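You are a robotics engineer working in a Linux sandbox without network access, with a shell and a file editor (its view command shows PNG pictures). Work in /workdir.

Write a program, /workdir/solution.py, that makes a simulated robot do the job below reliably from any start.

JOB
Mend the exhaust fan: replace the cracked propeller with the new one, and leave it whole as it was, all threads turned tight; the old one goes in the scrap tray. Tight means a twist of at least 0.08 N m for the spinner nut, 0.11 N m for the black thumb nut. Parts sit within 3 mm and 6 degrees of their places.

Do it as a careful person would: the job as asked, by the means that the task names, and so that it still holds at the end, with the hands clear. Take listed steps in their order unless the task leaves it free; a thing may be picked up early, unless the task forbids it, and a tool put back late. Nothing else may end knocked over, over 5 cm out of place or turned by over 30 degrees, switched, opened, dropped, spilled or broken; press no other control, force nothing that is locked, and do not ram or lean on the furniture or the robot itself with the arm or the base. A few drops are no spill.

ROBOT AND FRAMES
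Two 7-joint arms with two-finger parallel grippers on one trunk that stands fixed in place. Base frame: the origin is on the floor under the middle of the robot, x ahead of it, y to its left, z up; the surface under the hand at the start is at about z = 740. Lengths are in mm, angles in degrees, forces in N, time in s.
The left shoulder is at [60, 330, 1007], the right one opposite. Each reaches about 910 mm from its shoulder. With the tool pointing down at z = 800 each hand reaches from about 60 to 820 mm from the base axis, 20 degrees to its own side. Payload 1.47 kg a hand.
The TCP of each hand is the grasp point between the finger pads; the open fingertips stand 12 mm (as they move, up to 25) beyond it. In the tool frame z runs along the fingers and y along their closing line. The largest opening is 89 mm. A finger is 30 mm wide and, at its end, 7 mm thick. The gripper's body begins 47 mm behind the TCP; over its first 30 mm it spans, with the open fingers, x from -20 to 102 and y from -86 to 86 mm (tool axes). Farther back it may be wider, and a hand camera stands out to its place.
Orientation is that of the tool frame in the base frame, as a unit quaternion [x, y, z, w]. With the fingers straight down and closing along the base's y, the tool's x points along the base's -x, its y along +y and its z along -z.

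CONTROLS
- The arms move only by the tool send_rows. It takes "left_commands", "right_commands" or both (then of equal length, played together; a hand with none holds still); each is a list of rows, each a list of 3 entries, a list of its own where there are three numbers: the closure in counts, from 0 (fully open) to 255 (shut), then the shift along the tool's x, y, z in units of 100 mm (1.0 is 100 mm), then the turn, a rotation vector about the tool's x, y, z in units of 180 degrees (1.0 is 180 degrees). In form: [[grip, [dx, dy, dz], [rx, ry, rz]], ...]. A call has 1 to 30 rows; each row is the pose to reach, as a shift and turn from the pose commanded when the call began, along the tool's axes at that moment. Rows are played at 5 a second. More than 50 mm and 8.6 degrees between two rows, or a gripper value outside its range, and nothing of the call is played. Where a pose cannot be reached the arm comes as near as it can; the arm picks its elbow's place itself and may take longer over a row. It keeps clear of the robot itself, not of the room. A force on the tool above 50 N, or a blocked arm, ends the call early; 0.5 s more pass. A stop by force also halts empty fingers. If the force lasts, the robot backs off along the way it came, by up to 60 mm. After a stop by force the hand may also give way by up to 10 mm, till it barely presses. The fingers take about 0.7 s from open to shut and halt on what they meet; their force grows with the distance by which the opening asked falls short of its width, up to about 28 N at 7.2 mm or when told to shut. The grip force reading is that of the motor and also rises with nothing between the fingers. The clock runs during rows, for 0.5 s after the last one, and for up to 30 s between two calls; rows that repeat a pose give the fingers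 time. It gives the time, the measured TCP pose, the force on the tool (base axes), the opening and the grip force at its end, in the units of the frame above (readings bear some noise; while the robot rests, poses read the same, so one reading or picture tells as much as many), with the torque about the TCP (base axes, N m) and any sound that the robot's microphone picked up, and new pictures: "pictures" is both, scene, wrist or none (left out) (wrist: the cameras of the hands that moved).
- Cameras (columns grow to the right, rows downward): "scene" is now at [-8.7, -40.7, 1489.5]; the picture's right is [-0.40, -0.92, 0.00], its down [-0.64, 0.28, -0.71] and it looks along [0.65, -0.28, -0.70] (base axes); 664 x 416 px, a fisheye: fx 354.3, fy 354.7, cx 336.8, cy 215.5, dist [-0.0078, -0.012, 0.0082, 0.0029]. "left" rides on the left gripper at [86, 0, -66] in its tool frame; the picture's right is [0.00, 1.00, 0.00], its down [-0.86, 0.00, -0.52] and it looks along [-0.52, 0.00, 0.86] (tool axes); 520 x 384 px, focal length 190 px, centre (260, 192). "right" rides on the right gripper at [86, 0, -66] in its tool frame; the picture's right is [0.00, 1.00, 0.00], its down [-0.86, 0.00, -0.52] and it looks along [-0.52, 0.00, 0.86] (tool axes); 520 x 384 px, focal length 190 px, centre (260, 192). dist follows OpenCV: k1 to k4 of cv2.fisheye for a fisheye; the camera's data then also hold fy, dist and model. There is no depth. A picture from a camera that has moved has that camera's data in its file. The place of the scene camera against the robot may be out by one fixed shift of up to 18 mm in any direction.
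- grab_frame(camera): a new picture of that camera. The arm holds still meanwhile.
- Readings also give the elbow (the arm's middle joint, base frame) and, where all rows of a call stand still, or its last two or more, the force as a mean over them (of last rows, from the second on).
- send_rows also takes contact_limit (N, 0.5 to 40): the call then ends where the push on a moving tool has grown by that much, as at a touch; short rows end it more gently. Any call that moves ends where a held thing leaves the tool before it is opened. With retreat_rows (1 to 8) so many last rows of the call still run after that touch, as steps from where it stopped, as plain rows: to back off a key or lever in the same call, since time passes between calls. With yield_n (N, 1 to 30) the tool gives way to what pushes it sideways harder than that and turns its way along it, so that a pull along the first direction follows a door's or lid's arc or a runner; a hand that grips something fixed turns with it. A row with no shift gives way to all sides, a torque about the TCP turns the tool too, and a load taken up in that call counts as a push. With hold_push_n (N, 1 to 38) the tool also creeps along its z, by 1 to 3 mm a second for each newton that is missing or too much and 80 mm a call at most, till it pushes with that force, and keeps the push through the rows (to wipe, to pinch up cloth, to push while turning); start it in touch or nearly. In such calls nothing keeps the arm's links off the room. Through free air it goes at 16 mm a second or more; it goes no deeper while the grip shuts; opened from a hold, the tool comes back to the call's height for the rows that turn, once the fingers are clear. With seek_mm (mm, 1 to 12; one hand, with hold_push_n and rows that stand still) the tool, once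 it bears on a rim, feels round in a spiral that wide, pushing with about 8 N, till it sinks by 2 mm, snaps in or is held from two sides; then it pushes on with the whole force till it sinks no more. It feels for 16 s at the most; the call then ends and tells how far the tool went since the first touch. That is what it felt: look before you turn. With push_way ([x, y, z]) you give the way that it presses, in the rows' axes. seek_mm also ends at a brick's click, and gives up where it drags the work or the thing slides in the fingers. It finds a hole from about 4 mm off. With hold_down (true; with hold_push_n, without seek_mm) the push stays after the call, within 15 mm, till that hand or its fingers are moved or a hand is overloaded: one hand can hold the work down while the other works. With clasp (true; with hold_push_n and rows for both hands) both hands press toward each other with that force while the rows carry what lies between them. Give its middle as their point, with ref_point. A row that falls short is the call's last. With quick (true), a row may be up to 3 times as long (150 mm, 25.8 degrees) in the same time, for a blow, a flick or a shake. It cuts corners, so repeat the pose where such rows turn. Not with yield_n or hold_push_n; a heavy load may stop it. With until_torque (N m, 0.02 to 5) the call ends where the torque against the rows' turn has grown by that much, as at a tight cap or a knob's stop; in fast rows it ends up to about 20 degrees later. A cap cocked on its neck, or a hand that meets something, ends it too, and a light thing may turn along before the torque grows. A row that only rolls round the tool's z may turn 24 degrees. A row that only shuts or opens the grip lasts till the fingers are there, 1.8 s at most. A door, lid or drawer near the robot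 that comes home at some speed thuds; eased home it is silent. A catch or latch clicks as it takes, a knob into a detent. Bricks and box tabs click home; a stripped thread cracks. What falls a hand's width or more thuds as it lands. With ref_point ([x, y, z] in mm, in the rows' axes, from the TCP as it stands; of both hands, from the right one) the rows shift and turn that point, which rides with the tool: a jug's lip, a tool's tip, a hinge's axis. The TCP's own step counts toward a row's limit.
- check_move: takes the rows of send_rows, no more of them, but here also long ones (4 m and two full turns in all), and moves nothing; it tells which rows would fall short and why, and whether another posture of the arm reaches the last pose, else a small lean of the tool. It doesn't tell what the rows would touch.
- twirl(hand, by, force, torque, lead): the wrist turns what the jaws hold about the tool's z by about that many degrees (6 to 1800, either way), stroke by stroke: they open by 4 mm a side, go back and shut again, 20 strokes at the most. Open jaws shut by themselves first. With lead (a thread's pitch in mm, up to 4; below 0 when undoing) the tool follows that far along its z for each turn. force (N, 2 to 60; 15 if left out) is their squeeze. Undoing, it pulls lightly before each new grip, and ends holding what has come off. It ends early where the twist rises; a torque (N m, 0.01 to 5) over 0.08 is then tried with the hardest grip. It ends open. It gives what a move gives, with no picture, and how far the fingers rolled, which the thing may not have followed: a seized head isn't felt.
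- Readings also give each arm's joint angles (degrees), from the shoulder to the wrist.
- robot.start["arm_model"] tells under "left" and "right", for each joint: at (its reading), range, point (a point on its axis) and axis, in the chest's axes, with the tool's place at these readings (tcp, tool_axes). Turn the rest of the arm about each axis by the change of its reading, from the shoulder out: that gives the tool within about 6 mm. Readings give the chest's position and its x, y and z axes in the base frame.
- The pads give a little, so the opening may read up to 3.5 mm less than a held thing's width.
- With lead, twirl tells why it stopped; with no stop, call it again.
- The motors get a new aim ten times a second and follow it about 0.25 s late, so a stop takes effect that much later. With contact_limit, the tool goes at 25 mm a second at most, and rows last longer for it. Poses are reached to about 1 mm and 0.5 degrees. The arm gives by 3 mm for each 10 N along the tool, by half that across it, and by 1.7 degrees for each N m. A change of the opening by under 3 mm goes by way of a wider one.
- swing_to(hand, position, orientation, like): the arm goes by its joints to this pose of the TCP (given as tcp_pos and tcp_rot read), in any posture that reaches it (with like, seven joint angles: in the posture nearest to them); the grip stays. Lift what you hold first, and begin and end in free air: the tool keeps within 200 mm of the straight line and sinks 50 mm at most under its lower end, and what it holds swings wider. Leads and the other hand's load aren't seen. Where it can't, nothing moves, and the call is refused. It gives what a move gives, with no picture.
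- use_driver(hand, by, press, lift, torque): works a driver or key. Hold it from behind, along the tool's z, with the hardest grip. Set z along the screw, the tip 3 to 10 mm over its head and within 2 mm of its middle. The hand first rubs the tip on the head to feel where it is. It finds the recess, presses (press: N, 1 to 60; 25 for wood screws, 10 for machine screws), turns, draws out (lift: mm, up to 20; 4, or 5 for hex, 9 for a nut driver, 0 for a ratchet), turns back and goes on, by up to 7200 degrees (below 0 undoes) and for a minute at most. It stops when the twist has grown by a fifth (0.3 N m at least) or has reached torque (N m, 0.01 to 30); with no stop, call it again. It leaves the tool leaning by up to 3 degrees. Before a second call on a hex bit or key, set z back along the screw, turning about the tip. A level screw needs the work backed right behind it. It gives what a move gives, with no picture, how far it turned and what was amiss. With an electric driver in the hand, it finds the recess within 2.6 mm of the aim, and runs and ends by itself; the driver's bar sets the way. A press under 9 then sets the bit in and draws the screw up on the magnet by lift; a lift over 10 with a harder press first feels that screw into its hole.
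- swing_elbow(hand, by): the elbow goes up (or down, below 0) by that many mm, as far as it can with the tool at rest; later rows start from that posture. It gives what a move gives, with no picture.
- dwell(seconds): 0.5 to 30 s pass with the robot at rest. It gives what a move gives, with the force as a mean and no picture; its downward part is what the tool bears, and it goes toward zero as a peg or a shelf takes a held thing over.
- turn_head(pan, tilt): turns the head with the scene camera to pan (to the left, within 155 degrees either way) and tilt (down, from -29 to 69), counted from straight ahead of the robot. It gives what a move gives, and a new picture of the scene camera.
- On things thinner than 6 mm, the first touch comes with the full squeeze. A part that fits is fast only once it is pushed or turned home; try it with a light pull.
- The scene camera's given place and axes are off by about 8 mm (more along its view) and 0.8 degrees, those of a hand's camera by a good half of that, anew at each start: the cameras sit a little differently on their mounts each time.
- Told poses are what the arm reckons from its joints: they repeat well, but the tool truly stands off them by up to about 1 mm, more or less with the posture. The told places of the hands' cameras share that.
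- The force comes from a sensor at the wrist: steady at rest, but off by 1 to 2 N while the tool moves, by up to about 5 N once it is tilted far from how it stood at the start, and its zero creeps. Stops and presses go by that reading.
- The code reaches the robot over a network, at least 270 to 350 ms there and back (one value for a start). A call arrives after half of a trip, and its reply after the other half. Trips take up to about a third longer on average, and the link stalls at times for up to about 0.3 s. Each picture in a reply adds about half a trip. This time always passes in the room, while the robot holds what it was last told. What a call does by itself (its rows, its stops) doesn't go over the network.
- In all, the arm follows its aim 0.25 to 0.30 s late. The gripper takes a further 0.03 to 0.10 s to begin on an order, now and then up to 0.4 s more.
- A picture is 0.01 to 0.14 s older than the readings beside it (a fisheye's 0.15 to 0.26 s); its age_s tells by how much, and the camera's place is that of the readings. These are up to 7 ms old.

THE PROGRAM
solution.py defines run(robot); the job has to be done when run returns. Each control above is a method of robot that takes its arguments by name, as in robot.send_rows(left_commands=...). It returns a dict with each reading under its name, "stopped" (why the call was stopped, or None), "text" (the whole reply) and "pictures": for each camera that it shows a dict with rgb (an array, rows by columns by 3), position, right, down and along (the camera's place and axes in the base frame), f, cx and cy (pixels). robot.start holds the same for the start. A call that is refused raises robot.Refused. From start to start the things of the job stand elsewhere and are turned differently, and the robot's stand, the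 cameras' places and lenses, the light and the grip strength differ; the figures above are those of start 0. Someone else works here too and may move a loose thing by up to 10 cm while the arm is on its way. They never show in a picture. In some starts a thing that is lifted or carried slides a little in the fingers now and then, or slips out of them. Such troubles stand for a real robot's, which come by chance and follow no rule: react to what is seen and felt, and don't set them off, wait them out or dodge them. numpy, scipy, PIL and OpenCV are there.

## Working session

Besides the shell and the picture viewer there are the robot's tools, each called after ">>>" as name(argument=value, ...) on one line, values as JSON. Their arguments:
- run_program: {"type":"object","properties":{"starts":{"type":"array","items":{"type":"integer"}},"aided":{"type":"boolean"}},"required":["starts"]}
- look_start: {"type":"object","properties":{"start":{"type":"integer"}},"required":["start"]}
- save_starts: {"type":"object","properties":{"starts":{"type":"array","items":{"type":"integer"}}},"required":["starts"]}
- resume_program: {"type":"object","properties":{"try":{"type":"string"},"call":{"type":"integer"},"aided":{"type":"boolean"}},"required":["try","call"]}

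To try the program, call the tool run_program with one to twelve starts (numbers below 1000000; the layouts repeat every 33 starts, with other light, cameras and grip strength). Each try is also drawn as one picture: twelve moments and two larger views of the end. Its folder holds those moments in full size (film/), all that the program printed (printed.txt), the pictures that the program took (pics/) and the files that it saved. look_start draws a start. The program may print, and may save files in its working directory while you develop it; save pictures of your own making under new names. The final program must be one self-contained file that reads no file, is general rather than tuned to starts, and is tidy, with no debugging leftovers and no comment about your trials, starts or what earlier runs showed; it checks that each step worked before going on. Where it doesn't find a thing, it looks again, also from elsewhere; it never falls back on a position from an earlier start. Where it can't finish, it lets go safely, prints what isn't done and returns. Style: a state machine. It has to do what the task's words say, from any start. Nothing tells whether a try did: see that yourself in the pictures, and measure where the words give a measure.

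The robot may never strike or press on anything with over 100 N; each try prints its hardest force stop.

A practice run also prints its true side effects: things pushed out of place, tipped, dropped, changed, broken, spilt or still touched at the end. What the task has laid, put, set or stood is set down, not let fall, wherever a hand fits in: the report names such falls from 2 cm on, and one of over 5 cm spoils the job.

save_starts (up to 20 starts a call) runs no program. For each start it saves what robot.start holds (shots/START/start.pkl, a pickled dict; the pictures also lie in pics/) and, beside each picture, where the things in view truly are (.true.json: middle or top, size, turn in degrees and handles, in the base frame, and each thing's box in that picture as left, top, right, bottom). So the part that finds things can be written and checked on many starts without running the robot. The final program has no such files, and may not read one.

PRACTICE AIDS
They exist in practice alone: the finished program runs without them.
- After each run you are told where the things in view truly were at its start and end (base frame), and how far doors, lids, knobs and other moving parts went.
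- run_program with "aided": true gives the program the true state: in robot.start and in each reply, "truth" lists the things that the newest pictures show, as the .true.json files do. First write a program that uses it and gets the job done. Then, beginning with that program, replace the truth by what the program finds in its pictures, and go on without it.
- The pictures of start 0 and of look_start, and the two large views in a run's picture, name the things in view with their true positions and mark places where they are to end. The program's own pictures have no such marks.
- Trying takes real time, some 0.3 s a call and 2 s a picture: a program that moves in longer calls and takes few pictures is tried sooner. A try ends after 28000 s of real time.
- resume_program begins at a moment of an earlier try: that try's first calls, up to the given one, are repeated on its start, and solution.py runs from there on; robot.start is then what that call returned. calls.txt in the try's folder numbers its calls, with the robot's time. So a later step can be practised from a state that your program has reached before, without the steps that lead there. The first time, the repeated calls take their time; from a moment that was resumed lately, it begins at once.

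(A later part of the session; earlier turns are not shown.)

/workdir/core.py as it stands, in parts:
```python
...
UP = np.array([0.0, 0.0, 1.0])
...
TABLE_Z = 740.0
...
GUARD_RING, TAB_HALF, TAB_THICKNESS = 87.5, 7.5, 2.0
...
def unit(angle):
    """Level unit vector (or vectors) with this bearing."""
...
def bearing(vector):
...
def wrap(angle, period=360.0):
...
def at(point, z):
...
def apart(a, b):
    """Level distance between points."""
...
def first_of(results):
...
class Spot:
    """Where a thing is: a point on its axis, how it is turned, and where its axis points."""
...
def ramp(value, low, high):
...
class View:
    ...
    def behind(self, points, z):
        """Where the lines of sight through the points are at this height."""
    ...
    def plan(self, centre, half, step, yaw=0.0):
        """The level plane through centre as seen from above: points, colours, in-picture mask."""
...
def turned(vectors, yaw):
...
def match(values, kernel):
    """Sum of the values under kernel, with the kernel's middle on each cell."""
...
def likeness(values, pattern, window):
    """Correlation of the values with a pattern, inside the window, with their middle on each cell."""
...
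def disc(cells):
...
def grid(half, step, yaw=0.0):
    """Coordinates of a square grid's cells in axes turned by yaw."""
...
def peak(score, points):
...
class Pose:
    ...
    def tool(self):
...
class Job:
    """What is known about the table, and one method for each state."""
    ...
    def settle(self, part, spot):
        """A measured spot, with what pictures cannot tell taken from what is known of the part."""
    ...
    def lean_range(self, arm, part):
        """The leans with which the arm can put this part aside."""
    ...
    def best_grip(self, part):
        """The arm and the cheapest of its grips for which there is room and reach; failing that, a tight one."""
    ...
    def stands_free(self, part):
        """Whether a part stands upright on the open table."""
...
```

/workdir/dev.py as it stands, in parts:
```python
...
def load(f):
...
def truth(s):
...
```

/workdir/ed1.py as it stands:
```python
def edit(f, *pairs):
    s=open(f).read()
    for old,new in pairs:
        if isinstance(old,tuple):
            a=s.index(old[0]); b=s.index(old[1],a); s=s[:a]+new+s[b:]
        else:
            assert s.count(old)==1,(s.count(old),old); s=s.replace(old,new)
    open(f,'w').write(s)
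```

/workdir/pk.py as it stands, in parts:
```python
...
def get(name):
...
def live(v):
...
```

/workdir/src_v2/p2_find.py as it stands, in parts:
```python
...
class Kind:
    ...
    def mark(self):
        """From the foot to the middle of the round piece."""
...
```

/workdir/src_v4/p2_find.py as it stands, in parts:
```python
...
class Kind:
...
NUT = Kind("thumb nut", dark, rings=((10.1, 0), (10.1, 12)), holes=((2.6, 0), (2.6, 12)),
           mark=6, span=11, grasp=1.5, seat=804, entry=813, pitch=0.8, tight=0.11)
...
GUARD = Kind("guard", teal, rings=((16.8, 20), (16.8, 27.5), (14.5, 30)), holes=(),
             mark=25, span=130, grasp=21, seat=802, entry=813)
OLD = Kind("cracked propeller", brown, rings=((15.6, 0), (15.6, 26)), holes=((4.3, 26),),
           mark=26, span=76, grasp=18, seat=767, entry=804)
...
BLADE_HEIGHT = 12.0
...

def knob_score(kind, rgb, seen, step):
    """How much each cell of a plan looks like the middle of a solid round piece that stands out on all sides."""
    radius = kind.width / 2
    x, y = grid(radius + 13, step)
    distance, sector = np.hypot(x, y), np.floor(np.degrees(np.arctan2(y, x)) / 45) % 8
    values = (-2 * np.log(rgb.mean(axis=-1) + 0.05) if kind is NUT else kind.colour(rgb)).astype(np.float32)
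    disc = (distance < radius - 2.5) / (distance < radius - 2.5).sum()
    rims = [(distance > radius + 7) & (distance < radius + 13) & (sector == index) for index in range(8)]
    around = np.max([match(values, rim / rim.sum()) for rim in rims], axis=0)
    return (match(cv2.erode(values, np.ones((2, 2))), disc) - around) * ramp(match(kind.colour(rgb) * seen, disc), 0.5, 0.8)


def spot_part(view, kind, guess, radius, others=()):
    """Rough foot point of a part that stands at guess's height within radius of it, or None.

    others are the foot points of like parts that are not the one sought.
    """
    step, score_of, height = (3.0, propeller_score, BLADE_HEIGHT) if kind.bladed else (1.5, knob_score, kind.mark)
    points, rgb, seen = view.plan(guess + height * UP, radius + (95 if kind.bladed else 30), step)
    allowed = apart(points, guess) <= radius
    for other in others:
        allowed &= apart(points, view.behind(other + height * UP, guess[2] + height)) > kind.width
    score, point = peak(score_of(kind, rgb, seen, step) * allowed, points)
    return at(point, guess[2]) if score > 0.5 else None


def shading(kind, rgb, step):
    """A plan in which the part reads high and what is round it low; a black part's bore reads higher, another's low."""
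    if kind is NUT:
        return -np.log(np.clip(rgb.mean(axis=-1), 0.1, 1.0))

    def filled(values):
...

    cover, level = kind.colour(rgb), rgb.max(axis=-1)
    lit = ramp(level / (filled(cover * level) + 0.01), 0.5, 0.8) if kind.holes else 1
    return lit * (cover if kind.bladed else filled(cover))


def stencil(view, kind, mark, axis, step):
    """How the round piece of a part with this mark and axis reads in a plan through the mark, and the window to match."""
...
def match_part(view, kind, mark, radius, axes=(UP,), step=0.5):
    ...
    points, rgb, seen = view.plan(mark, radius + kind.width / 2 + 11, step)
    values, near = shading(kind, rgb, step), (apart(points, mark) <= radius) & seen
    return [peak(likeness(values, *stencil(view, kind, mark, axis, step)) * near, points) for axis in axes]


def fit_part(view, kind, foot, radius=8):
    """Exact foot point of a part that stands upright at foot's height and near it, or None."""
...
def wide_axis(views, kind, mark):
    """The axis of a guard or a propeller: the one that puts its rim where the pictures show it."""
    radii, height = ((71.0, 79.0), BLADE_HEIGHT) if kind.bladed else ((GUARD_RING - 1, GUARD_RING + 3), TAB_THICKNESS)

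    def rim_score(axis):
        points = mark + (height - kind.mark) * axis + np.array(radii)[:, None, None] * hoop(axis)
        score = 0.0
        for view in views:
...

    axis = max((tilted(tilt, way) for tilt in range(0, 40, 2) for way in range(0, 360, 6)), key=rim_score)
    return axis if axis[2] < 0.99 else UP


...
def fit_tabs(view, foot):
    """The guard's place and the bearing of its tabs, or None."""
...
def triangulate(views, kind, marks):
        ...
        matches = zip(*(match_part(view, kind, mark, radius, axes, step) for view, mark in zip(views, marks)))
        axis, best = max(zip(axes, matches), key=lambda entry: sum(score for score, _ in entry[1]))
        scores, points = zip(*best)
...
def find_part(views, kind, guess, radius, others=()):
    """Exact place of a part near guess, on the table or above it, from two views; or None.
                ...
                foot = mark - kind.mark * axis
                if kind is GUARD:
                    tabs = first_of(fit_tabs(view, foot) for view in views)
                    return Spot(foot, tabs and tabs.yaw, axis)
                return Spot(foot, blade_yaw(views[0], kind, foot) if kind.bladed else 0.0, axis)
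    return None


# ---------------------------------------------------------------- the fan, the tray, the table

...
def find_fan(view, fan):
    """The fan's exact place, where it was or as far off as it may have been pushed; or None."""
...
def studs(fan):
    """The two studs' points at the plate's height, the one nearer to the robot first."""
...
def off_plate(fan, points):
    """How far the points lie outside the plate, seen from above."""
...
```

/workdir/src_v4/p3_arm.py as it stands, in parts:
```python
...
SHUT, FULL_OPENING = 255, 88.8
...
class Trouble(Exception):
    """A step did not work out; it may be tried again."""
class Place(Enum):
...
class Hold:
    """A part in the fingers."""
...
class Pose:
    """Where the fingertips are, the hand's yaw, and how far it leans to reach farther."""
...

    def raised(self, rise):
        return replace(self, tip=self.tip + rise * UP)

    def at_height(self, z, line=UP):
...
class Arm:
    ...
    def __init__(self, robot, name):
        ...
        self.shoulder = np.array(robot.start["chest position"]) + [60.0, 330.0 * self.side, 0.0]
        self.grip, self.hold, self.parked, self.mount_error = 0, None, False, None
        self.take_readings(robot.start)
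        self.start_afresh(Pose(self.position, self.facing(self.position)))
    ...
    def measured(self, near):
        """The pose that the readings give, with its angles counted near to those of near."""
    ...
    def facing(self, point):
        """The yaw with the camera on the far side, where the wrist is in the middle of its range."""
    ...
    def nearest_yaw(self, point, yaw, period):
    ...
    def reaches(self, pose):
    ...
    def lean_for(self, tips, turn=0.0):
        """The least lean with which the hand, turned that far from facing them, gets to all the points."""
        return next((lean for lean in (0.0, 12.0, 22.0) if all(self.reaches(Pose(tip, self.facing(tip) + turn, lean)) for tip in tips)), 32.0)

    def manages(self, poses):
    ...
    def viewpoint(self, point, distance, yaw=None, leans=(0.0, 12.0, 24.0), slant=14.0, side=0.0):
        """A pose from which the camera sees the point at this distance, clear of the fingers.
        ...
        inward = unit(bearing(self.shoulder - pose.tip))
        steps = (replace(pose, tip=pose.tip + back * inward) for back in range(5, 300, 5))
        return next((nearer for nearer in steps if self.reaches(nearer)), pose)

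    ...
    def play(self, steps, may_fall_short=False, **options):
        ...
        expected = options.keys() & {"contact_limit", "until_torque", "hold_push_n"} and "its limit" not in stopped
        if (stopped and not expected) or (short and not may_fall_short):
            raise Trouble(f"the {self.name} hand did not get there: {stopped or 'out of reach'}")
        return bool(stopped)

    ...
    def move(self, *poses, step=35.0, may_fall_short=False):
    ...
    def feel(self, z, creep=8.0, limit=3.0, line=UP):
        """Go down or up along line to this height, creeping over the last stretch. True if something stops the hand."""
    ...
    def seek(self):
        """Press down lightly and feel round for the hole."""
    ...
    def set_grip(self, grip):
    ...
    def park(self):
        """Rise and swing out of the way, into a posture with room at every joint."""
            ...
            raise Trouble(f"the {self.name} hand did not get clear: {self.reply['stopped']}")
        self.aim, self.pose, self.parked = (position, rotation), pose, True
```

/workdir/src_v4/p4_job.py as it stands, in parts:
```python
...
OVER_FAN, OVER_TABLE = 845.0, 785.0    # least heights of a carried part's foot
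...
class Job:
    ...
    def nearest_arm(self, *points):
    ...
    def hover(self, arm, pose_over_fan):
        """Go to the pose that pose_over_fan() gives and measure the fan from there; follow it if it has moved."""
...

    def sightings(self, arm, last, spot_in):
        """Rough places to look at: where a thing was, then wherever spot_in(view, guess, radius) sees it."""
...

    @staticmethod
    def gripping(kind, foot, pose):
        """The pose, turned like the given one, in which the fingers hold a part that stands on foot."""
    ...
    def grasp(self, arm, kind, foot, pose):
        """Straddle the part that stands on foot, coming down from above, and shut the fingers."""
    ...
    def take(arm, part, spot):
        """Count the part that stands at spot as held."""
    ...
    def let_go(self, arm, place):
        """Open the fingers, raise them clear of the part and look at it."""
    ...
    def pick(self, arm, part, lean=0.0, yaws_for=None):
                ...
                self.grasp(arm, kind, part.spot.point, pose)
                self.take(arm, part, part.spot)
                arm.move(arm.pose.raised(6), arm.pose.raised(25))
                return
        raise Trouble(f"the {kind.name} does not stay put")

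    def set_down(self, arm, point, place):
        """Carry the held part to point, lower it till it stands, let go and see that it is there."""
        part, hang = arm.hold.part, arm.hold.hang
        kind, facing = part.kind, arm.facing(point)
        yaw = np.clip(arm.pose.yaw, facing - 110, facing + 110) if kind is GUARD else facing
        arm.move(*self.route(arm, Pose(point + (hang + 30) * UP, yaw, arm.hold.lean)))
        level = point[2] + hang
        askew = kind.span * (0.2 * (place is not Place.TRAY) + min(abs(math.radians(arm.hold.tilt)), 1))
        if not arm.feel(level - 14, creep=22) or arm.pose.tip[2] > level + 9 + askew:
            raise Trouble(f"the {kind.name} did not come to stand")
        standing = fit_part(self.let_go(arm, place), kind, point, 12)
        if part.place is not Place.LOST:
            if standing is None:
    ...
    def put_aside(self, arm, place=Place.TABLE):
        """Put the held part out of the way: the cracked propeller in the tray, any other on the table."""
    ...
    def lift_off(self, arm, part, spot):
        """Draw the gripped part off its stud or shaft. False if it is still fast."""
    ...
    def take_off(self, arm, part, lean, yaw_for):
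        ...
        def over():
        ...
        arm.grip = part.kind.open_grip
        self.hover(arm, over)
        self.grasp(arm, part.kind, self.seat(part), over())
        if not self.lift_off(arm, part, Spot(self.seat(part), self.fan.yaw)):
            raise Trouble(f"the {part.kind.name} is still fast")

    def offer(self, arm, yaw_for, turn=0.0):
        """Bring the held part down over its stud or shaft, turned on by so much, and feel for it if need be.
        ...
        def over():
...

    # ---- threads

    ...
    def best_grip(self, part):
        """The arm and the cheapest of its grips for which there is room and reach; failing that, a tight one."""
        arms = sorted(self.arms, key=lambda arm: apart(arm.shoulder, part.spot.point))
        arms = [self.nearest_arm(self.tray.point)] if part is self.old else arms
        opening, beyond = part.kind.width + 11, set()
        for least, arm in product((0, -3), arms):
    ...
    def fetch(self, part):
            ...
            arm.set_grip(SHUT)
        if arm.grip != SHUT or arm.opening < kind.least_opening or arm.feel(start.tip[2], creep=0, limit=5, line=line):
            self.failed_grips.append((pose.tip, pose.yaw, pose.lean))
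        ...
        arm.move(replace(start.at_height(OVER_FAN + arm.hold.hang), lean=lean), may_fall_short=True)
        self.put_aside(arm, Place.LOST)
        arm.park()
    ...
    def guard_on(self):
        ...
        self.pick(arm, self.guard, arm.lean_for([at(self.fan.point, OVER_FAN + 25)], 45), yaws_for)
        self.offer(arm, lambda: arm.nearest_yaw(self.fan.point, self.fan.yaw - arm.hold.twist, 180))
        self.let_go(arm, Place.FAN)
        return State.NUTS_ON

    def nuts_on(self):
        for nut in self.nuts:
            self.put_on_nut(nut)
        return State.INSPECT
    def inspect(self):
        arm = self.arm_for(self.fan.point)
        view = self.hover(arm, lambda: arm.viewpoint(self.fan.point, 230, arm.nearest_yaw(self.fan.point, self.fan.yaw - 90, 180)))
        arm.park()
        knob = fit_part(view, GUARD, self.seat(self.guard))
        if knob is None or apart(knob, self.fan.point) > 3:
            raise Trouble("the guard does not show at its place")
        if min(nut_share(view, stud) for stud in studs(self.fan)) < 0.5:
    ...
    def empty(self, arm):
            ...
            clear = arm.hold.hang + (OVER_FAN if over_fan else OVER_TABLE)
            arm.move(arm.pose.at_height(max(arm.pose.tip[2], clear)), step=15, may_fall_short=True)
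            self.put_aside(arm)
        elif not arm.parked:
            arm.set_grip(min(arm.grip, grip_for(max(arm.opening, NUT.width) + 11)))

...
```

```bash
cd /workdir && python3 - <<'E'
from ed1 import edit
edit('src/p3_arm.py',
 ('''    def raised(self, rise):
        return replace(self, tip=self.tip + rise * UP)
''','''    def shifted(self, shift):
        return replace(self, tip=self.tip + shift)

    def raised(self, rise):
        return self.shifted(rise * UP)
'''),
 ('''        self.grip, self.hold, self.parked, self.mount_error = 0, None, False, None
''','''        self.grip, self.hold, self.mount_error = 0, None, None
        self.parked = self.cramped = False
'''),
 ('''        return next((lean for lean in (0.0, 12.0, 22.0) if all(self.reaches(Pose(tip, self.facing(tip) + turn, lean)) for tip in tips)), 32.0)
''','''        return next((lean for lean in (0.0, 12.0, 22.0, 32.0)
                     if all(self.reaches(Pose(tip, self.facing(tip) + turn, lean)) for tip in tips)), 45.0)
'''),
 ('''        steps = (replace(pose, tip=pose.tip + back * inward) for back in range(5, 300, 5))
''','''        steps = (pose.shifted(back * inward) for back in range(5, 300, 5))
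'''),
 ('''        if (stopped and not expected) or (short and not may_fall_short):
''','''        if (stopped and not expected) or (short and not may_fall_short):
            self.cramped = short
'''),
 ('''        self.aim, self.pose, self.parked = (position, rotation), pose, True
''','''        self.aim, self.pose, self.parked, self.cramped = (position, rotation), pose, True, False
'''))
edit('src/p4_job.py',
 ('''                self.take(arm, part, part.spot)
                arm.move(arm.pose.raised(6), arm.pose.raised(25))
                return
        raise Trouble(f"the {kind.name} does not stay put")
''','''                self.take(arm, part, part.spot)
                self.draw_out(arm)
                return
        raise Trouble(f"the {kind.name} does not stay put")

    def overhung(self, kind, foot):
        """How far a part that stands beside the fan reaches in under its plate, with a margin."""
        beside = off_plate(self.fan, foot)
        return max(kind.span + 8 - beside, 0) if beside > 0 and foot[2] < TABLE_Z + 10 else 0

    def draw_out(self, arm):
        """Lift the held part a little off the table, and draw it sideways out from under the fan's plate."""
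        part, raised = arm.hold.part, arm.pose.raised(25)
        away = bearing(part.spot.point - self.fan.point)
        outward = unit(away - wrap(away - self.fan.yaw - 45, 90))
        arm.move(arm.pose.raised(6), raised, raised.shifted(self.overhung(part.kind, part.spot.point) * outward))
'''),
 ('''        self.hover(arm, over)
        self.grasp(arm, part.kind, self.seat(part), over())
        if not self.lift_off(arm, part, Spot(self.seat(part), self.fan.yaw)):
''','''        self.hover(arm, over)
        part.place, part.spot = Place.LOST, Spot(self.seat(part), self.fan.yaw)    # till the fingers have it
        self.grasp(arm, part.kind, part.spot.point, over())
        if not self.lift_off(arm, part, part.spot):
'''),
 (('''    @staticmethod
    def push_home(arm):''','''    # ---- threads'''),
 '''    def push_home(self, arm):
        """Lower the entered part to its seat. False if it sticks on the way or comes down beside it."""
        seat = self.seat(arm.hold.part)
        level = seat[2] + arm.hold.hang
        for attempt in range(4):
            if attempt > 1:
                arm.seek()
            arm.feel(level - 5, creep=10)
            if arm.pose.tip[2] < level + 2.5:
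                return apart(arm.pose.tip, seat) < 5
        return False

    @staticmethod
    def check_hold(arm, view):
        """See whether the part still sits in the fingers as it was taken."""
        hold, pose = arm.hold, arm.measured(arm.pose)
        part, foot = hold.part, pose.tip - hold.hang * UP
        seen = fit_part(view, part.kind, foot, 12)
        shifted = seen is not None and apart(seen, foot) > 3
        if part.kind is GUARD:
            tabs = fit_tabs(view, foot)
            shifted = shifted or not tabs or apart(tabs.point, foot) > 2.5
            hold.twist += wrap(tabs.yaw - pose.yaw - hold.twist, 180) if tabs else 0.0
        if shifted and part.shifts < 2:
            part.shifts += 1
            raise Trouble(f"the {part.kind.name} has shifted in the fingers")

    def guard_sits(self, view):
        """Whether the guard shows in the middle of the fan, its tabs not turned off the studs."""
        knob, tabs = fit_part(view, GUARD, self.seat(self.guard)), fit_tabs(view, self.fan.point)
        return knob is not None and apart(knob, self.fan.point) < 3 and not (tabs and abs(wrap(tabs.yaw - self.fan.yaw, 180)) > 2)

'''),
 ('''        arms = sorted(self.arms, key=lambda arm: apart(arm.shoulder, part.spot.point))
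        arms = [self.nearest_arm(self.tray.point)] if part is self.old else arms
''','''        arms = sorted(self.arms, key=lambda arm: apart(arm.shoulder, self.tray.point if part is self.old else part.spot.point))
'''),
 (('''        if arm.grip != SHUT or arm.opening < kind.least_opening or arm.feel(''','''        self.put_aside(arm, Place.LOST)'''),
 '''        overhung = not kind.pitch and self.overhung(kind, part.spot.point)
        if arm.grip != SHUT or arm.opening < kind.least_opening or not overhung and arm.feel(start.tip[2], creep=0, limit=5, line=line):
            self.failed_grips.append((pose.tip, pose.yaw, pose.lean))
            arm.set_grip(kind.open_grip)
            arm.move(start, step=8)
            raise Trouble(f"the {kind.name} could not be lifted")
        arm.hold, part.place = Hold(part, kind.grasp + 6, part.spot.yaw - pose.yaw, lean, level - lean), Place.HAND
        if overhung:
            self.draw_out(arm)
        clear = arm.pose.at_height(OVER_FAN + arm.hold.hang)
        roomy = clear.shifted(max(430 - apart(clear.tip, arm.shoulder), 0) * unit(bearing(clear.tip - arm.shoulder)))
        arm.move(clear, roomy, replace(roomy, lean=lean), may_fall_short=True)
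'''),
 ('''        self.offer(arm, lambda: arm.nearest_yaw(self.fan.point, self.fan.yaw - arm.hold.twist, 180))
        self.let_go(arm, Place.FAN)
''','''        self.offer(arm, lambda: arm.nearest_yaw(self.fan.point, self.fan.yaw - arm.hold.twist, 180))
        view = self.let_go(arm, Place.FAN)
        self.fan = find_fan(view, self.fan) or self.fan
        if not self.guard_sits(view) and not self.guard_sits(self.view_fan(arm)):
            self.guard.place = Place.LOST
            raise Trouble("the guard does not sit on its studs")
'''),
 ('''        view = self.hover(arm, lambda: arm.viewpoint(self.fan.point, 230, arm.nearest_yaw(self.fan.point, self.fan.yaw - 90, 180)))
        arm.park()
        knob = fit_part(view, GUARD, self.seat(self.guard))
        if knob is None or apart(knob, self.fan.point) > 3:
''','''        view = self.view_fan(arm)
        arm.park()
        if not self.guard_sits(view):
'''),
 ('''    def sightings(self, arm, last, spot_in):''','''    def view_fan(self, arm):
        """A picture of the whole fan, with a stud to either side."""
        return self.hover(arm, lambda: arm.viewpoint(self.fan.point, 230, arm.nearest_yaw(self.fan.point, self.fan.yaw - 90, 180)))

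    def sightings(self, arm, last, spot_in):'''),
 ('''            arm.move(arm.pose.at_height(max(arm.pose.tip[2], clear)), step=15, may_fall_short=True)
''','''            arm.move(arm.pose.at_height(max(arm.pose.tip[2], clear)), step=15, may_fall_short=True)
            if arm.cramped:
                arm.park()
'''),
 ('''        if kind is GUARD:
            return replace(spot, yaw=last.yaw if spot.yaw is None else last.yaw + wrap(spot.yaw - last.yaw, 180))
        if kind is NUT and spot.axis @ last.axis < 0:
            return Spot(spot.point + kind.height * spot.axis, spot.yaw, -spot.axis)
        if kind.bladed and apart(spot.point, self.fan.point) < 4 and spot.point[2] < kind.seat + 12:
            return Spot(self.seat(part), spot.yaw)
        return spot
''','''        mark = spot.point + kind.mark * spot.axis
        if kind is GUARD:
            spot = replace(spot, yaw=last.yaw if spot.yaw is None else last.yaw + wrap(spot.yaw - last.yaw, 180))
        if kind is NUT and spot.axis @ last.axis < -0.5:
            return Spot(spot.point + kind.height * spot.axis, spot.yaw, -spot.axis)
        if not kind.pitch and apart(mark, self.fan.point) < 3 and abs(mark[2] - kind.seat - kind.mark) < (12 if kind.bladed else 5):
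            return Spot(self.seat(part), spot.yaw)
        return spot
'''))
edit('src/p2_find.py',('for tilt in range(0, 40, 2) for way','for tilt in range(0, 56, 2) for way'))
E
python3 build.py && python3 t34.py 17 123 62 102 19 69
```

```text
17 spot miss [None, 3] match up 0.69 down 0.69 lying 0.64
17 spot miss [None, 139] match up 0.60 down 0.60 lying 0.53
17 spot miss [None, 131] match up 0.51 down 0.51 lying 0.47
17 spot miss [None, None] match up 0.54 down 0.54 lying 0.49
123 spot miss [167, 115] match up 0.50 down 0.50 lying 0.49
123 spot miss [None, 139] match up 0.50 down 0.50 lying 0.45
123 spot miss [None, 136] match up 0.18 down 0.18 lying 0.23
123 spot miss [None, 125] match up 0.39 down 0.39 lying 0.34
62 spot miss [54, 140] match up 0.57 down 0.57 lying 0.55
62 spot miss [None, 131] match up 0.73 down 0.73 lying 0.62
62 spot miss [None, None] match up 0.63 down 0.63 lying 0.54
62 spot miss [2, 130] match up 0.72 down 0.72 lying 0.56
102 spot miss [14, 2] match up 0.82 down 0.82 lying 0.77
102 spot miss [None, 72] match up 0.61 down 0.61 lying 0.62
102 spot miss [47, 132] match up 0.09 down 0.09 lying 0.11
102 spot miss [None, None] match up 0.68 down 0.68 lying 0.56
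19 spot miss [1, None] match up 0.85 down 0.70 lying 0.89
19 spot miss [1, None] match up 0.91 down 0.76 lying 0.92
69 spot miss [None, 1] match up 0.92 down 0.75 lying 0.90
69 spot miss [None, 2] match up 0.84 down 0.70 lying 0.91
```

View /workdir/v/a.png

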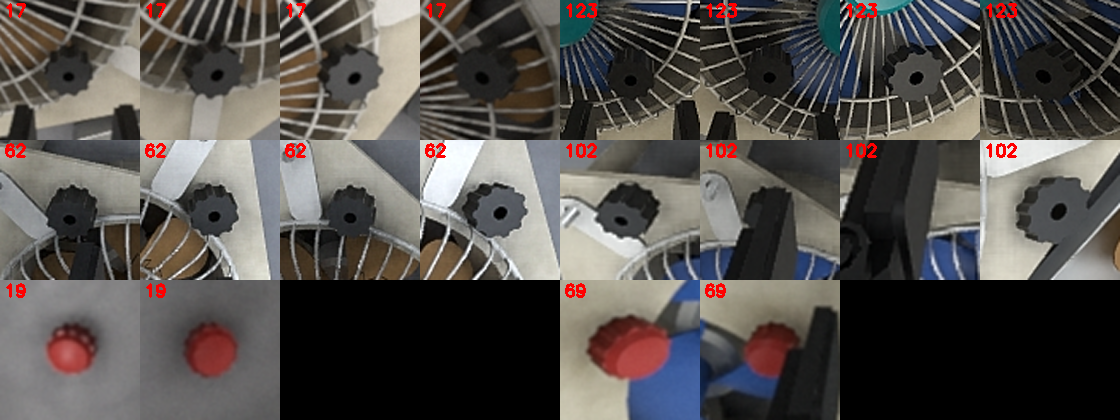

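```bash
cd /workdir && (python3 t33.py nut > /tmp/b33.txt & python3 t28.py S > /tmp/b28S.txt; python3 t28.py N > /tmp/b28N.txt; wait); cat /tmp/b33.txt; tail -n 12 /tmp/b28S.txt /tmp/b28N.txt; cat t28.py
```

```text
17 020_start17 thumb  rel [-38.  53. 826.] tilt 0 views 5/5 -> 0 err [-0.7  0.8 -0.4]
19 020_start17 spinne rel [173. -58. 748.] tilt 0 views 2/2 -> 90 err [-3.1  2.1  3.3]
57 020_start8 thumb  rel [113. -68. 750.] tilt 90 views 4/4 -> 90 err [ 0.7 -0.5  0.1]
62 021_start10 thumb  rel [-50.  82. 808.] tilt 180 views 5/5 -> 0 err [ 0.3 -0.8 -0.4]
69 021_start12 spinne rel [ 64.  66. 810.] tilt 0 views 2/2 -> 90 err [ 2.2 -0.1 -2.8]
76 021_start13 spinne rel [ 43.  17. 749.] tilt 160 views 5/5 -> 90 err [-1.7 -3.8  2.3]
102 021_start2 thumb  rel [-60.  93. 808.] tilt 0 views 5/5 -> 0 err [ 1.1  0.2 -0.7]
104 021_start20 spinne rel [ 21. -48. 748.] tilt 180 views 6/6 NONE
123 021_start9 thumb  rel [ 27.  34. 826.] tilt 0 views 6/6 NONE
59 bad 2 mean views 2.3859649122807016
==> /tmp/b28S.txt <==
36 thumb  true 90 -> 90 144 err [0.1 0.5 0.1] [0.84 0.89] 0.3s
37 thumb  true 90 -> 90 60 err [ 0.2 -0.1  0.1] [0.75 0.83] 0.3s
38 thumb  true 90 -> 90 60 err [ 0.6 -0.3  0.1] [0.84 0.91] 0.3s
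39 spinne true 180 -> 180 -180 err [-0.6  1.1  0. ] [0.87 0.94] 0.6s
40 cracke true 25 -> 26 120 err [-0.4 -0.6  0.5] [0.88 0.79] 0.5s
41 cracke true 25 -> 26 126 err [-0.4  0.   0.1] [0.95 0.87] 0.5s
42 cracke true 25 -> 24 108 err [-1.   0.4 -0.6] [0.86 0.72] 0.5s
43 cracke true 0 -> 0 0 err [ 0.2 -0.7  4.8] [0.65 0.73] 0.5s
thumb nut 21 xy 0.61 1.67 z 0.30 1.20  min 0.61 meanmin 0.73
guard 5 xy 0.96 1.84 z 1.39 3.13  min 0.91 meanmin 0.93
cracked propeller 7 xy 0.74 1.14 z 1.02 4.84  min 0.65 meanmin 0.69
spinner nut 7 xy 1.04 1.95 z 0.96 2.59  min 0.75 meanmin 0.80

==> /tmp/b28N.txt <==
1 spinne none 0 [0. 0.]
21 thumb  none 0 [0.32 0.45]
new propeller 12 xy 0.44 0.85 z 0.00 0.00  min 0.93 meanmin 0.94
spinner nut 12 xy 0.41 1.09 z 0.00 0.00  min 0.90 meanmin 0.91
guard 13 xy 0.71 1.24 z 0.00 0.00  min 0.92 meanmin 0.93
thumb nut 37 xy 0.56 0.96 z 0.00 0.00  min 0.60 meanmin 0.74
from pk import *
import sys,time,collections,itertools
CH={'thumb nut':6,'spinner nut':8,'guard':15,'cracked propeller':13,'new propeller':13}
_mp=core.match_part; last=[]
def mp(*a,**k):
    r=_mp(*a,**k); last.append(max(x[0] for x in r)); return r
core.match_part=mp
rng=np.random.default_rng(1); E=collections.defaultdict(list)
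for i,s in enumerate(get(sys.argv[1])):
    kind=s['kind']; views=[live(v) for v in s['views']]
    guess=s.get('guess',at(s['p']+rng.uniform(-15,15,3),740)); t0=time.time()
    twins=[at(q,804) for q in studs(s['fan'])] if s['fan'] and kind is NUT else ()
    sp=first_of(find_part(list(pair),kind,guess,r,twins) for pair in itertools.combinations(views,2) for r in (40,150))
    if sp is None: print(i,kind.name[:6],'none',s['truth'].get('tilt'),np.round(last[-2:],2)); continue
    e=sp.point+CH[kind.name]*sp.axis-s['p']; tl=math.degrees(math.acos(sp.axis[2]))
    E[kind.name].append([apart(e,0*e),abs(e[2]),min(last[-2:]),np.mean(last[-2:])])
    if sys.argv[1]=='S' and (not kind.pitch or s['truth'].get('tilt') not in (0,) or np.linalg.norm(e)>2.5) or np.linalg.norm(e)>2 or (tl>1 and sys.argv[1]=='N'): print(i,kind.name[:6],'true',s['truth'].get('tilt'),'->',round(tl),round(bearing(sp.axis)),'err',np.round(e,1),np.round(last[-2:],2),'%.1fs'%(time.time()-t0))
for k,e in E.items(): e=np.array(e); print(k,len(e),'xy %.2f %.2f z %.2f %.2f  min %.2f meanmin %.2f'%(e[:,0].mean(),e[:,0].max(),e[:,1].mean(),e[:,1].max(),e[:,2].min(),e[:,3].min()))
```

```bash
cd /workdir && python3 - <<'E'
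from ed1 import edit
edit('src/p2_find.py',
 ('''def knob_score(kind, rgb, seen, step):''','''def darkness(rgb, step):
    """How dark a plan is, leaving out dark gaps that are too narrow to be a thumb nut, as between the guard's wires."""
    level = np.clip(rgb.mean(axis=-1), 0.1, 1.0)
    closed = cv2.morphologyEx(level, cv2.MORPH_CLOSE, disc(6.0 / step))
    return -np.log(closed) + ramp(closed, 0.9, 0.7) * np.log(closed / level)


def knob_score(kind, rgb, seen, step):'''),
 ('''(-2 * np.log(rgb.mean(axis=-1) + 0.05) if kind is NUT else kind.colour(rgb))''','''(2 * darkness(rgb, step) if kind is NUT else kind.colour(rgb))'''),
 ('''        return -np.log(np.clip(rgb.mean(axis=-1), 0.1, 1.0))
''','''        return darkness(rgb, step)
'''),
 ('''key=lambda entry: sum(score for score, _ in entry[1]))''','''key=lambda entry: np.mean([score for score, _ in entry[1]]) + 0.035 * abs(entry[0][2]))'''))
E
python3 build.py; (python3 t33.py nut > /tmp/a33.txt & python3 t28.py S > /tmp/a28S.txt; python3 t28.py N > /tmp/a28N.txt; wait); cat /tmp/a33.txt; diff /tmp/a28S.txt /tmp/b28S.txt | grep '^<' | cut -c1-90; cat /tmp/a28N.txt; python3 t34.py 17 123 62 102
```

```text
31 020_start4 thumb  rel [-86.  86. 815.] tilt 0 views 2/2 NONE
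36 020_start5 thumb  rel [-86.  86. 815.] tilt 0 views 2/2 NONE
57 020_start8 thumb  rel [113. -68. 750.] tilt 90 views 4/4 -> 90 err [ 0.6 -0.7  0.1]
76 021_start13 spinne rel [ 43.  17. 749.] tilt 160 views 5/5 -> 90 err [-1.7 -3.8  2.3]
95 021_start19 thumb  rel [324. 135. 746.] tilt 180 views 2/2 NONE
102 021_start2 thumb  rel [-60.  93. 808.] tilt 0 views 4/5 -> 0 err [ 0.7 -0.1 -0.7]
104 021_start20 spinne rel [ 21. -48. 748.] tilt 180 views 6/6 NONE
59 bad 4 mean views 2.272727272727273
< 1 thumb  true 180 -> 0 0 err [-0.1 -0.4  0. ] [0.83 0.9 ] 0.3s
< 4 thumb  true 90 -> 90 144 err [0.3 0.3 0.1] [0.83 0.9 ] 0.3s
< 7 cracke true 28 -> 30 -138 err [-0.7  0.9  0. ] [0.77 0.86] 0.4s
< 9 thumb  true 180 -> 0 0 err [ 0.4  0.1 -0.8] [0.85 0.93] 0.3s
< 12 thumb  true 180 -> 0 0 err [-0.1  0.2  0. ] [0.78 0.91] 0.3s
< 21 cracke true 3 -> 0 0 err [0.3 0.4 0.5] [0.94 0.96] 0.4s
< 27 thumb  none 0 [0.71 0.9 ]
< 32 spinne true 90 -> 90 -72 err [-1.9  0.3 -0.7] [0.82 0.93] 1.3s
< 33 cracke true 26 -> 26 -132 err [ 0.1  0.6 -0.6] [0.88 0.92] 0.4s
< 35 thumb  true 90 -> 90 120 err [ 0.7 -0.5  0.1] [0.85 0.85] 0.3s
< 36 thumb  true 90 -> 90 144 err [0.2 0.4 0.1] [0.84 0.89] 0.3s
< 37 thumb  true 90 -> 90 60 err [0.5 0.  0.1] [0.77 0.82] 0.3s
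< 38 thumb  true 90 -> 90 60 err [ 0.6 -0.2  0.1] [0.84 0.91] 0.3s
< 40 cracke true 25 -> 26 120 err [-0.4 -0.6  0.5] [0.88 0.79] 0.4s
< 41 cracke true 25 -> 26 126 err [-0.4  0.   0.1] [0.95 0.87] 0.4s
< 42 cracke true 25 -> 24 108 err [-1.   0.4 -0.6] [0.86 0.72] 0.4s
< thumb nut 21 xy 0.58 1.67 z 0.20 0.83  min 0.61 meanmin 0.73
1 spinne none 0 [0. 0.]
21 thumb  none 0 [0.09 0.26]
new propeller 12 xy 0.44 0.85 z 0.00 0.00  min 0.93 meanmin 0.94
spinner nut 12 xy 0.41 1.09 z 0.00 0.00  min 0.90 meanmin 0.91
guard 13 xy 0.71 1.24 z 0.00 0.00  min 0.92 meanmin 0.93
thumb nut 37 xy 0.58 1.07 z 0.00 0.00  min 0.62 meanmin 0.75
17 spot miss [None, 4] match up 0.72 down 0.72 lying 0.67
17 spot miss [148, 5] match up 0.74 down 0.74 lying 0.70
17 spot miss [20, 5] match up 0.61 down 0.61 lying 0.57
17 spot miss [None, 4] match up 0.60 down 0.60 lying 0.50
123 spot miss [129, 4] match up 0.74 down 0.74 lying 0.64
123 spot miss [112, 3] match up 0.63 down 0.63 lying 0.59
123 spot miss [None, 2] match up 0.50 down 0.50 lying 0.46
123 spot miss [None, 1] match up 0.62 down 0.62 lying 0.57
62 spot miss [54, 139] match up 0.59 down 0.59 lying 0.56
62 spot miss [2, 4] match up 0.78 down 0.78 lying 0.68
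62 spot miss [None, 5] match up 0.77 down 0.77 lying 0.62
62 spot miss [53, 130] match up 0.80 down 0.80 lying 0.66
102 spot miss [14, 1] match up 0.83 down 0.83 lying 0.78
102 spot miss [None, 70] match up 0.61 down 0.61 lying 0.62
102 spot miss [None, 144] match up 0.10 down 0.10 lying 0.12
102 spot miss [172, 4] match up 0.71 down 0.71 lying 0.58
```

```bash
cd /workdir && python3 t34.py 31 36 95; cat > t40.py <<'E'
from pk import *
import sys
D=get('D')
for i in map(int,sys.argv[1:]):
    s=D[i]; kind=s['kind']
    for v in s['views']:
        v=live(v)
        for z in (740,810):
            g=at(s['guess'],z); points,rgb,seen=v.plan(g+6*UP,180,1.5)
            sc=knob_score(kind,rgb,seen,1.5); d=apart(points,v.behind(s['p'],z+6))
            print(i,z,'at truth %.2f'%sc[d<5].max() if (d<5).any() else None,'elsewhere %.2f'%sc[(d>20)&(apart(points,g)<150)].max(), 'dist',round(apart(g,v.behind(s['p'],z+6))),end=' | ')
        print()
E
python3 t40.py 31 36 95 62
```

```text
31 spot miss [62, 4] match up 0.88 down 0.88 lying 0.81
31 spot miss [3, 152] match up 0.42 down 0.42 lying 0.49
36 spot miss [64, 3] match up 0.91 down 0.91 lying 0.84
36 spot miss [None, None] match up 0.42 down 0.42 lying 0.45
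95 spot miss [108, 139] match up 0.82 down 0.82 lying 0.65
95 spot miss [4, 1] match up 0.89 down 0.89 lying 0.69
31 740 at truth 0.14 elsewhere 0.68 dist 58 | 31 810 at truth 1.80 elsewhere 0.60 dist 3 | 
31 740 at truth 0.55 elsewhere 0.42 dist 16 | 31 810 at truth 0.36 elsewhere 0.73 dist 4 | 
36 740 at truth 0.04 elsewhere 0.57 dist 57 | 36 810 at truth 2.08 elsewhere 0.56 dist 2 | 
36 740 at truth 0.23 elsewhere 0.47 dist 24 | 36 810 at truth 0.22 elsewhere 0.49 dist 1 | 
95 740 at truth 0.39 elsewhere 0.77 dist 1 | 95 810 at truth 0.09 elsewhere 0.55 dist 24 | 
95 740 at truth 1.22 elsewhere 0.56 dist 1 | 95 810 at truth 0.93 elsewhere 0.62 dist 27 | 
62 740 at truth -0.32 elsewhere 0.55 dist 58 | 62 810 at truth -0.37 elsewhere 0.73 dist 35 | 
62 740 at truth 0.56 elsewhere 0.45 dist 70 | 62 810 at truth 1.61 elsewhere 0.90 dist 29 | 
62 740 at truth 0.08 elsewhere 0.30 dist 61 | 62 810 at truth 1.90 elsewhere 0.15 dist 32 | 
62 740 at truth 0.44 elsewhere 0.61 dist 64 | 62 810 at truth 0.65 elsewhere 1.50 dist 31 | 
62 740 at truth 1.16 elsewhere 0.61 dist 47 | 62 810 at truth 1.69 elsewhere 0.31 dist 33 | 
```

View /workdir/v/a.png

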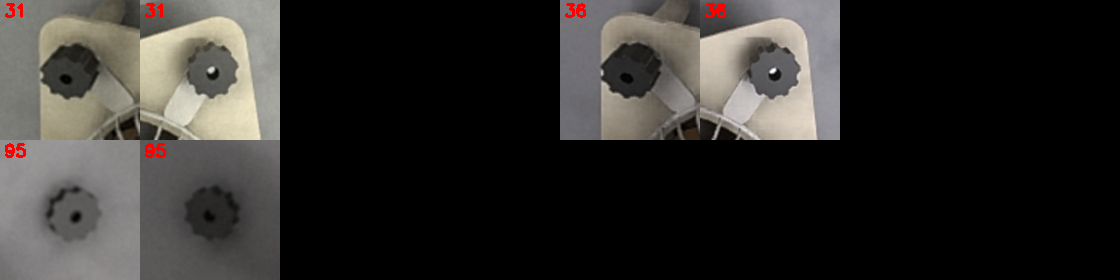

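```bash
cd /workdir && python3 - <<'E'
from ed1 import edit
edit('src/p2_find.py',
 (('def darkness(rgb, step):','def spot_part('),'''def darkness(level, step):
    """How dark a plan is: as it shows, and without the gaps too narrow for a thumb nut, such as between the guard's wires."""
    closed = cv2.morphologyEx(level, cv2.MORPH_CLOSE, disc(6.0 / step))
    return [-np.log(level), ramp(closed, 0.9, 0.7) * np.log(closed / level) - np.log(closed)]


def knob_score(kind, rgb, seen, step):
    """How much each cell of a plan looks like the middle of a solid round piece that stands out on all sides."""
    radius = kind.width / 2
    x, y = grid(radius + 13, step)
    distance, sector = np.hypot(x, y), np.floor(np.degrees(np.arctan2(y, x)) / 45) % 8
    core = (distance < radius - 2.5) / (distance < radius - 2.5).sum()
    rims = [(distance > radius + 7) & (distance < radius + 13) & (sector == index) for index in range(8)]

    def standing_out(values):
        return match(cv2.erode(values, np.ones((2, 2))), core) - np.max([match(values, rim / rim.sum()) for rim in rims], axis=0)

    plans = [2 * values for values in darkness(rgb.mean(axis=-1) + 0.05, step)] if kind is NUT else [kind.colour(rgb)]
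    return np.max([standing_out(values) for values in plans], axis=0) * ramp(match(kind.colour(rgb) * seen, core), 0.5, 0.8)


'''),
 ('''def shading(kind, rgb, step):
    """A plan in which the part reads high''','''def shadings(kind, rgb, step):
    """Plans in which the part reads high'''),
 ('''        return darkness(rgb, step)
''','''        return darkness(np.clip(rgb.mean(axis=-1), 0.1, 1.0), step)
'''),
 ('''    return lit * (cover if kind.bladed else filled(cover))''','''    return [lit * (cover if kind.bladed else filled(cover))]'''),
 ('''    values, near = shading(kind, rgb, step), (apart(points, mark) <= radius) & seen
    return [peak(likeness(values, *stencil(view, kind, mark, axis, step)) * near, points) for axis in axes]
''','''    plans, near = shadings(kind, rgb, step), (apart(points, mark) <= radius) & seen
    stencils = (stencil(view, kind, mark, axis, step) for axis in axes)
    return [peak(np.max([likeness(values, *shape) for values in plans], axis=0) * near, points) for shape in stencils]
'''))
E
python3 build.py; (python3 t33.py  > /tmp/a33.txt & python3 t28.py S > /tmp/a28S.txt; python3 t28.py N > /tmp/a28N.txt; wait); cat /tmp/a33.txt; grep -E "none| xy " /tmp/a28S.txt; echo; grep none /tmp/b28S.txt; cat /tmp/a28N.txt
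```

```text
11 020_start1 guard rel [  0.   0. 817.] tilt 0 views 2/2 -> 48 err [ 1.4 -8.2  4.1]
29 020_start20 cracke rel [-11.   2. 808.] tilt 53 views 3/3 -> 44 err [  8.7 -11.3 -18.8]
39 020_start5 cracke rel [ -1.  -0. 780.] tilt 0 views 2/2 -> 0 err [-0.7  0.7  3.3]
57 020_start8 thumb  rel [113. -68. 750.] tilt 90 views 4/4 -> 90 err [ 0.5 -0.7  0.1]
59 020_start9 cracke rel [  0.   0. 780.] tilt 0 views 2/2 -> 0 err [-0.8  1.6  3.6]
72 021_start13 guard rel [  1.   0. 817.] tilt 0 views 2/3 -> 44 err [ 1.5 -6.8  3.2]
76 021_start13 spinne rel [ 43.  17. 749.] tilt 160 views 5/5 -> 90 err [-1.7 -3.8  2.3]
84 021_start18 thumb  rel [-86.  86. 815.] tilt 0 views 3/3 -> 0 err [ 0.7 -3.2  1.7]
98 021_start2 guard rel [143. -32. 796.] tilt 30 views 2/3 -> 34 err [ 2.8 -0.2  1.3]
102 021_start2 thumb  rel [-60.  93. 808.] tilt 0 views 4/5 -> 0 err [ 0.7 -0.1 -0.7]
104 021_start20 spinne rel [ 21. -48. 748.] tilt 180 views 6/6 NONE
105 021_start20 cracke rel [-15.  19. 791.] tilt 45 views 4/4 -> 46 err [-0.3 -0.   0.3]
112 021_start7 guard rel [ -1.  -1. 817.] tilt 0 views 2/4 -> 48 err [ 1.4 -8.   3.8]
124 bad 1 mean views 2.154471544715447
5 thumb  none 0 [0.78 0.54]
6 spinne none 24 [0.78 0.54]
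15 thumb  none 90 [0.59 0.56]
27 thumb  none 0 [0.72 0.9 ]
thumb nut 21 xy 0.60 1.67 z 0.22 0.88  min 0.61 meanmin 0.73
guard 5 xy 0.96 1.84 z 1.39 3.13  min 0.91 meanmin 0.93
cracked propeller 7 xy 0.74 1.14 z 1.02 4.84  min 0.65 meanmin 0.69
spinner nut 7 xy 1.04 1.95 z 0.96 2.59  min 0.75 meanmin 0.80

5 thumb  none 0 [0.78 0.43]
6 spinne none 24 [0.78 0.43]
15 thumb  none 90 [0.59 0.56]
27 thumb  none 0 [0.69 0.91]
1 spinne none 0 [0. 0.]
21 thumb  none 0 [0.29 0.46]
new propeller 12 xy 0.44 0.85 z 0.00 0.00  min 0.93 meanmin 0.94
spinner nut 12 xy 0.41 1.09 z 0.00 0.00  min 0.90 meanmin 0.91
guard 13 xy 0.71 1.24 z 0.00 0.00  min 0.92 meanmin 0.93
thumb nut 37 xy 0.57 1.07 z 0.00 0.00  min 0.62 meanmin 0.75
```

```bash
cd /workdir && python3 - <<'E'
from ed1 import edit
edit('src/p2_find.py',
 ('''    radii, height = ((71.0, 79.0), BLADE_HEIGHT) if kind.bladed else ((GUARD_RING - 1, GUARD_RING + 3), TAB_THICKNESS)
''','''    radii, height = ((71.0, 79.0), BLADE_HEIGHT) if kind.bladed else ((GUARD_RING - 1, GUARD_RING + 3), TAB_THICKNESS)
    foot = mark - kind.mark * UP
    if kind is GUARD and any(tabs and apart(tabs.point, foot) < 2.5 for tabs in (fit_tabs(view, foot) for view in views)):
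        return UP
'''),
 ('for tilt in range(0, 56, 2) for way','for tilt in range(0, 56 if kind.bladed else 40, 2) for way'))
E
python3 build.py; (python3 t33.py guard > /tmp/a33.txt & python3 t28.py S > /tmp/a28S.txt; wait); cat /tmp/a33.txt; grep -E "guard" /tmp/a28S.txt
cat > t41.py <<'E'
# grips for dropped propellers / guards from the D samples
from pk import *
import sys,time,pickle
class R:
    Refused=ValueError
    def __init__(s,st): s.start=st
    def check_move(s,**k): assert len(list(k.values())[0])<=30; return {'text':'every row is in reach'}
st=pickle.load(open('shots/0/start.pkl','rb'))
for i,s in enumerate(get('D')):
    kind=s['kind']
    if sys.argv[1] not in kind.name: continue
    views=[live(v) for v in s['views']]
    for j in range(1,len(views)):
        sp=first_of(find_part([o,views[j]],kind,s['guess'],r,s['twins']) for r in (40,150) for o in views[:j])
        if sp: break
    job=Job(R(st)); job.fan=s['fan']; job.ready=lambda a:a
    T=truth(int(s['run'].split('start')[1])); job.tray=Spot(np.array(T['scrap']['top'],float),T['scrap']['yaw'])
    for a in job.arms:
        tip=np.array([380.,400*a.side,975]); a.pose=Pose(tip,a.facing(tip)); a.aim=a.pose.tool()
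    part={GUARD:job.guard,OLD:job.old}[kind]
    for p in job.parts:
        if p is part: break
        p.place=Place.TABLE
    part.place=Place.LOST; part.spot=Spot(sp.point,0.); part.spot=sp=job.settle(part,sp)
    t0=time.time()
    rel=turned(sp.point+kind.mark*sp.axis-at(job.fan.point,0),-job.fan.yaw-45)
    head=f"{i} {s['run']} rel {np.round(rel)} tilt {math.degrees(math.acos(sp.axis[2])):.0f}/{s['truth'].get('tilt',0)} under {job.overhung(kind,sp.point):.0f}"
    if job.stands_free(part): print(head,'free'); continue
    try:
        arm,pose,line,level=job.best_grip(part)
        print(head,arm.name,'yaw %.0f lean %.0f level %.0f'%(pose.yaw-arm.facing(pose.tip),pose.lean,level),job.lean_range(arm,part)[0],'UP' if line is UP else 'along','%.1fs'%(time.time()-t0))
    except Trouble as e: print(head,e,'%.1fs'%(time.time()-t0))
E
python3 t41.py cracked
```

```text
98 021_start2 guard rel [143. -32. 796.] tilt 30 views 2/3 -> 34 err [ 2.8 -0.2  1.3]
33 bad 0 mean views 2.0
3 guard true 1 -> 0 0 err [-0.5  0.6 -0.3] [0.91 0.94] 0.1s
11 guard true 4 -> 0 0 err [ 1.4 -0.2  3.1] [0.96 0.96] 0.2s
14 guard true 28 -> 28 -162 err [1.7 0.6 1. ] [0.91 0.96] 0.2s
17 guard true 0 -> 0 0 err [-0.  -0.6  1.4] [0.97 0.97] 0.1s
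29 guard true 0 -> 0 0 err [-0.2  0.   1.1] [0.97 0.96] 0.1s
guard 5 xy 0.96 1.84 z 1.39 3.13  min 0.91 meanmin 0.93
13 020_start1 rel [-28.  27. 809.] tilt 28/28 under 0 left yaw -55 lean 60 level 32 45.0 UP 0.1s
16 020_start12 rel [-20.  35. 809.] tilt 28/28 under 0 right yaw 77 lean -12 level 16 12.0 UP 0.0s
25 020_start18 rel [-59. 166. 782.] tilt 22/21 under 0 right yaw 45 lean -22 level 0 0.0 UP 0.0s
29 020_start20 rel [-28.  17. 799.] tilt 44/53 under 0 left yaw -4 lean -12 level 32 22.0 UP 0.1s
39 020_start5 rel [  0.   0. 793.] tilt 0/0 under 0 right yaw 0 lean 12 level 12 0.0 UP 0.1s
47 020_start6 rel [-14.  14. 808.] tilt 22/23 under 0 right yaw 59 lean 12 level 33 12.0 UP 0.0s
51 020_start7 rel [  0.   0. 793.] tilt 0/0 under 0 right yaw 0 lean 12 level 12 0.0 UP 0.1s
53 020_start8 rel [-20.  35. 809.] tilt 28/28 under 0 right yaw 71 lean -22 level 6 0.0 UP 0.0s
59 020_start9 rel [  0.   0. 793.] tilt 0/0 under 0 right yaw 0 lean 12 level 12 12.0 UP 0.0s
61 021_start1 rel [-24.  21. 809.] tilt 22/25 under 0 left yaw -34 lean 60 level 39 45.0 UP 0.2s
65 021_start10 rel [-14.  20. 808.] tilt 26/26 under 0 left yaw -28 lean 60 level 35 45.0 UP 0.2s
68 021_start12 rel [-21.  36. 808.] tilt 28/28 under 0 right yaw 71 lean -12 level 16 12.0 UP 0.0s
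74 021_start13 rel [-95. 200. 779.] tilt 14/13 under 0 right yaw -94 lean -12 level 2 0.0 UP 0.0s
86 021_start18 rel [-50. 164. 781.] tilt 18/20 under 0 right yaw 42 lean -12 level 5 0.0 UP 0.0s
90 021_start19 rel [-15.  24. 809.] tilt 30/27 under 0 left yaw -39 lean 60 level 30 45.0 UP 0.1s
99 021_start2 rel [-32.  99. 827.] tilt 0/0 under 0 right yaw 0 lean 0 level 0 0.0 UP 0.0s
105 021_start20 rel [-21.  26. 800.] tilt 46/45 under 0 left yaw -27 lean -22 level 24 22.0 UP 0.1s
109 021_start6 rel [-25.  35. 811.] tilt 28/29 under 0 right yaw 70 lean 12 level 40 12.0 UP 0.0s
119 021_start9 rel [  0.   0. 793.] tilt 0/0 under 0 right yaw 0 lean 12 level 12 12.0 UP 0.0s
```

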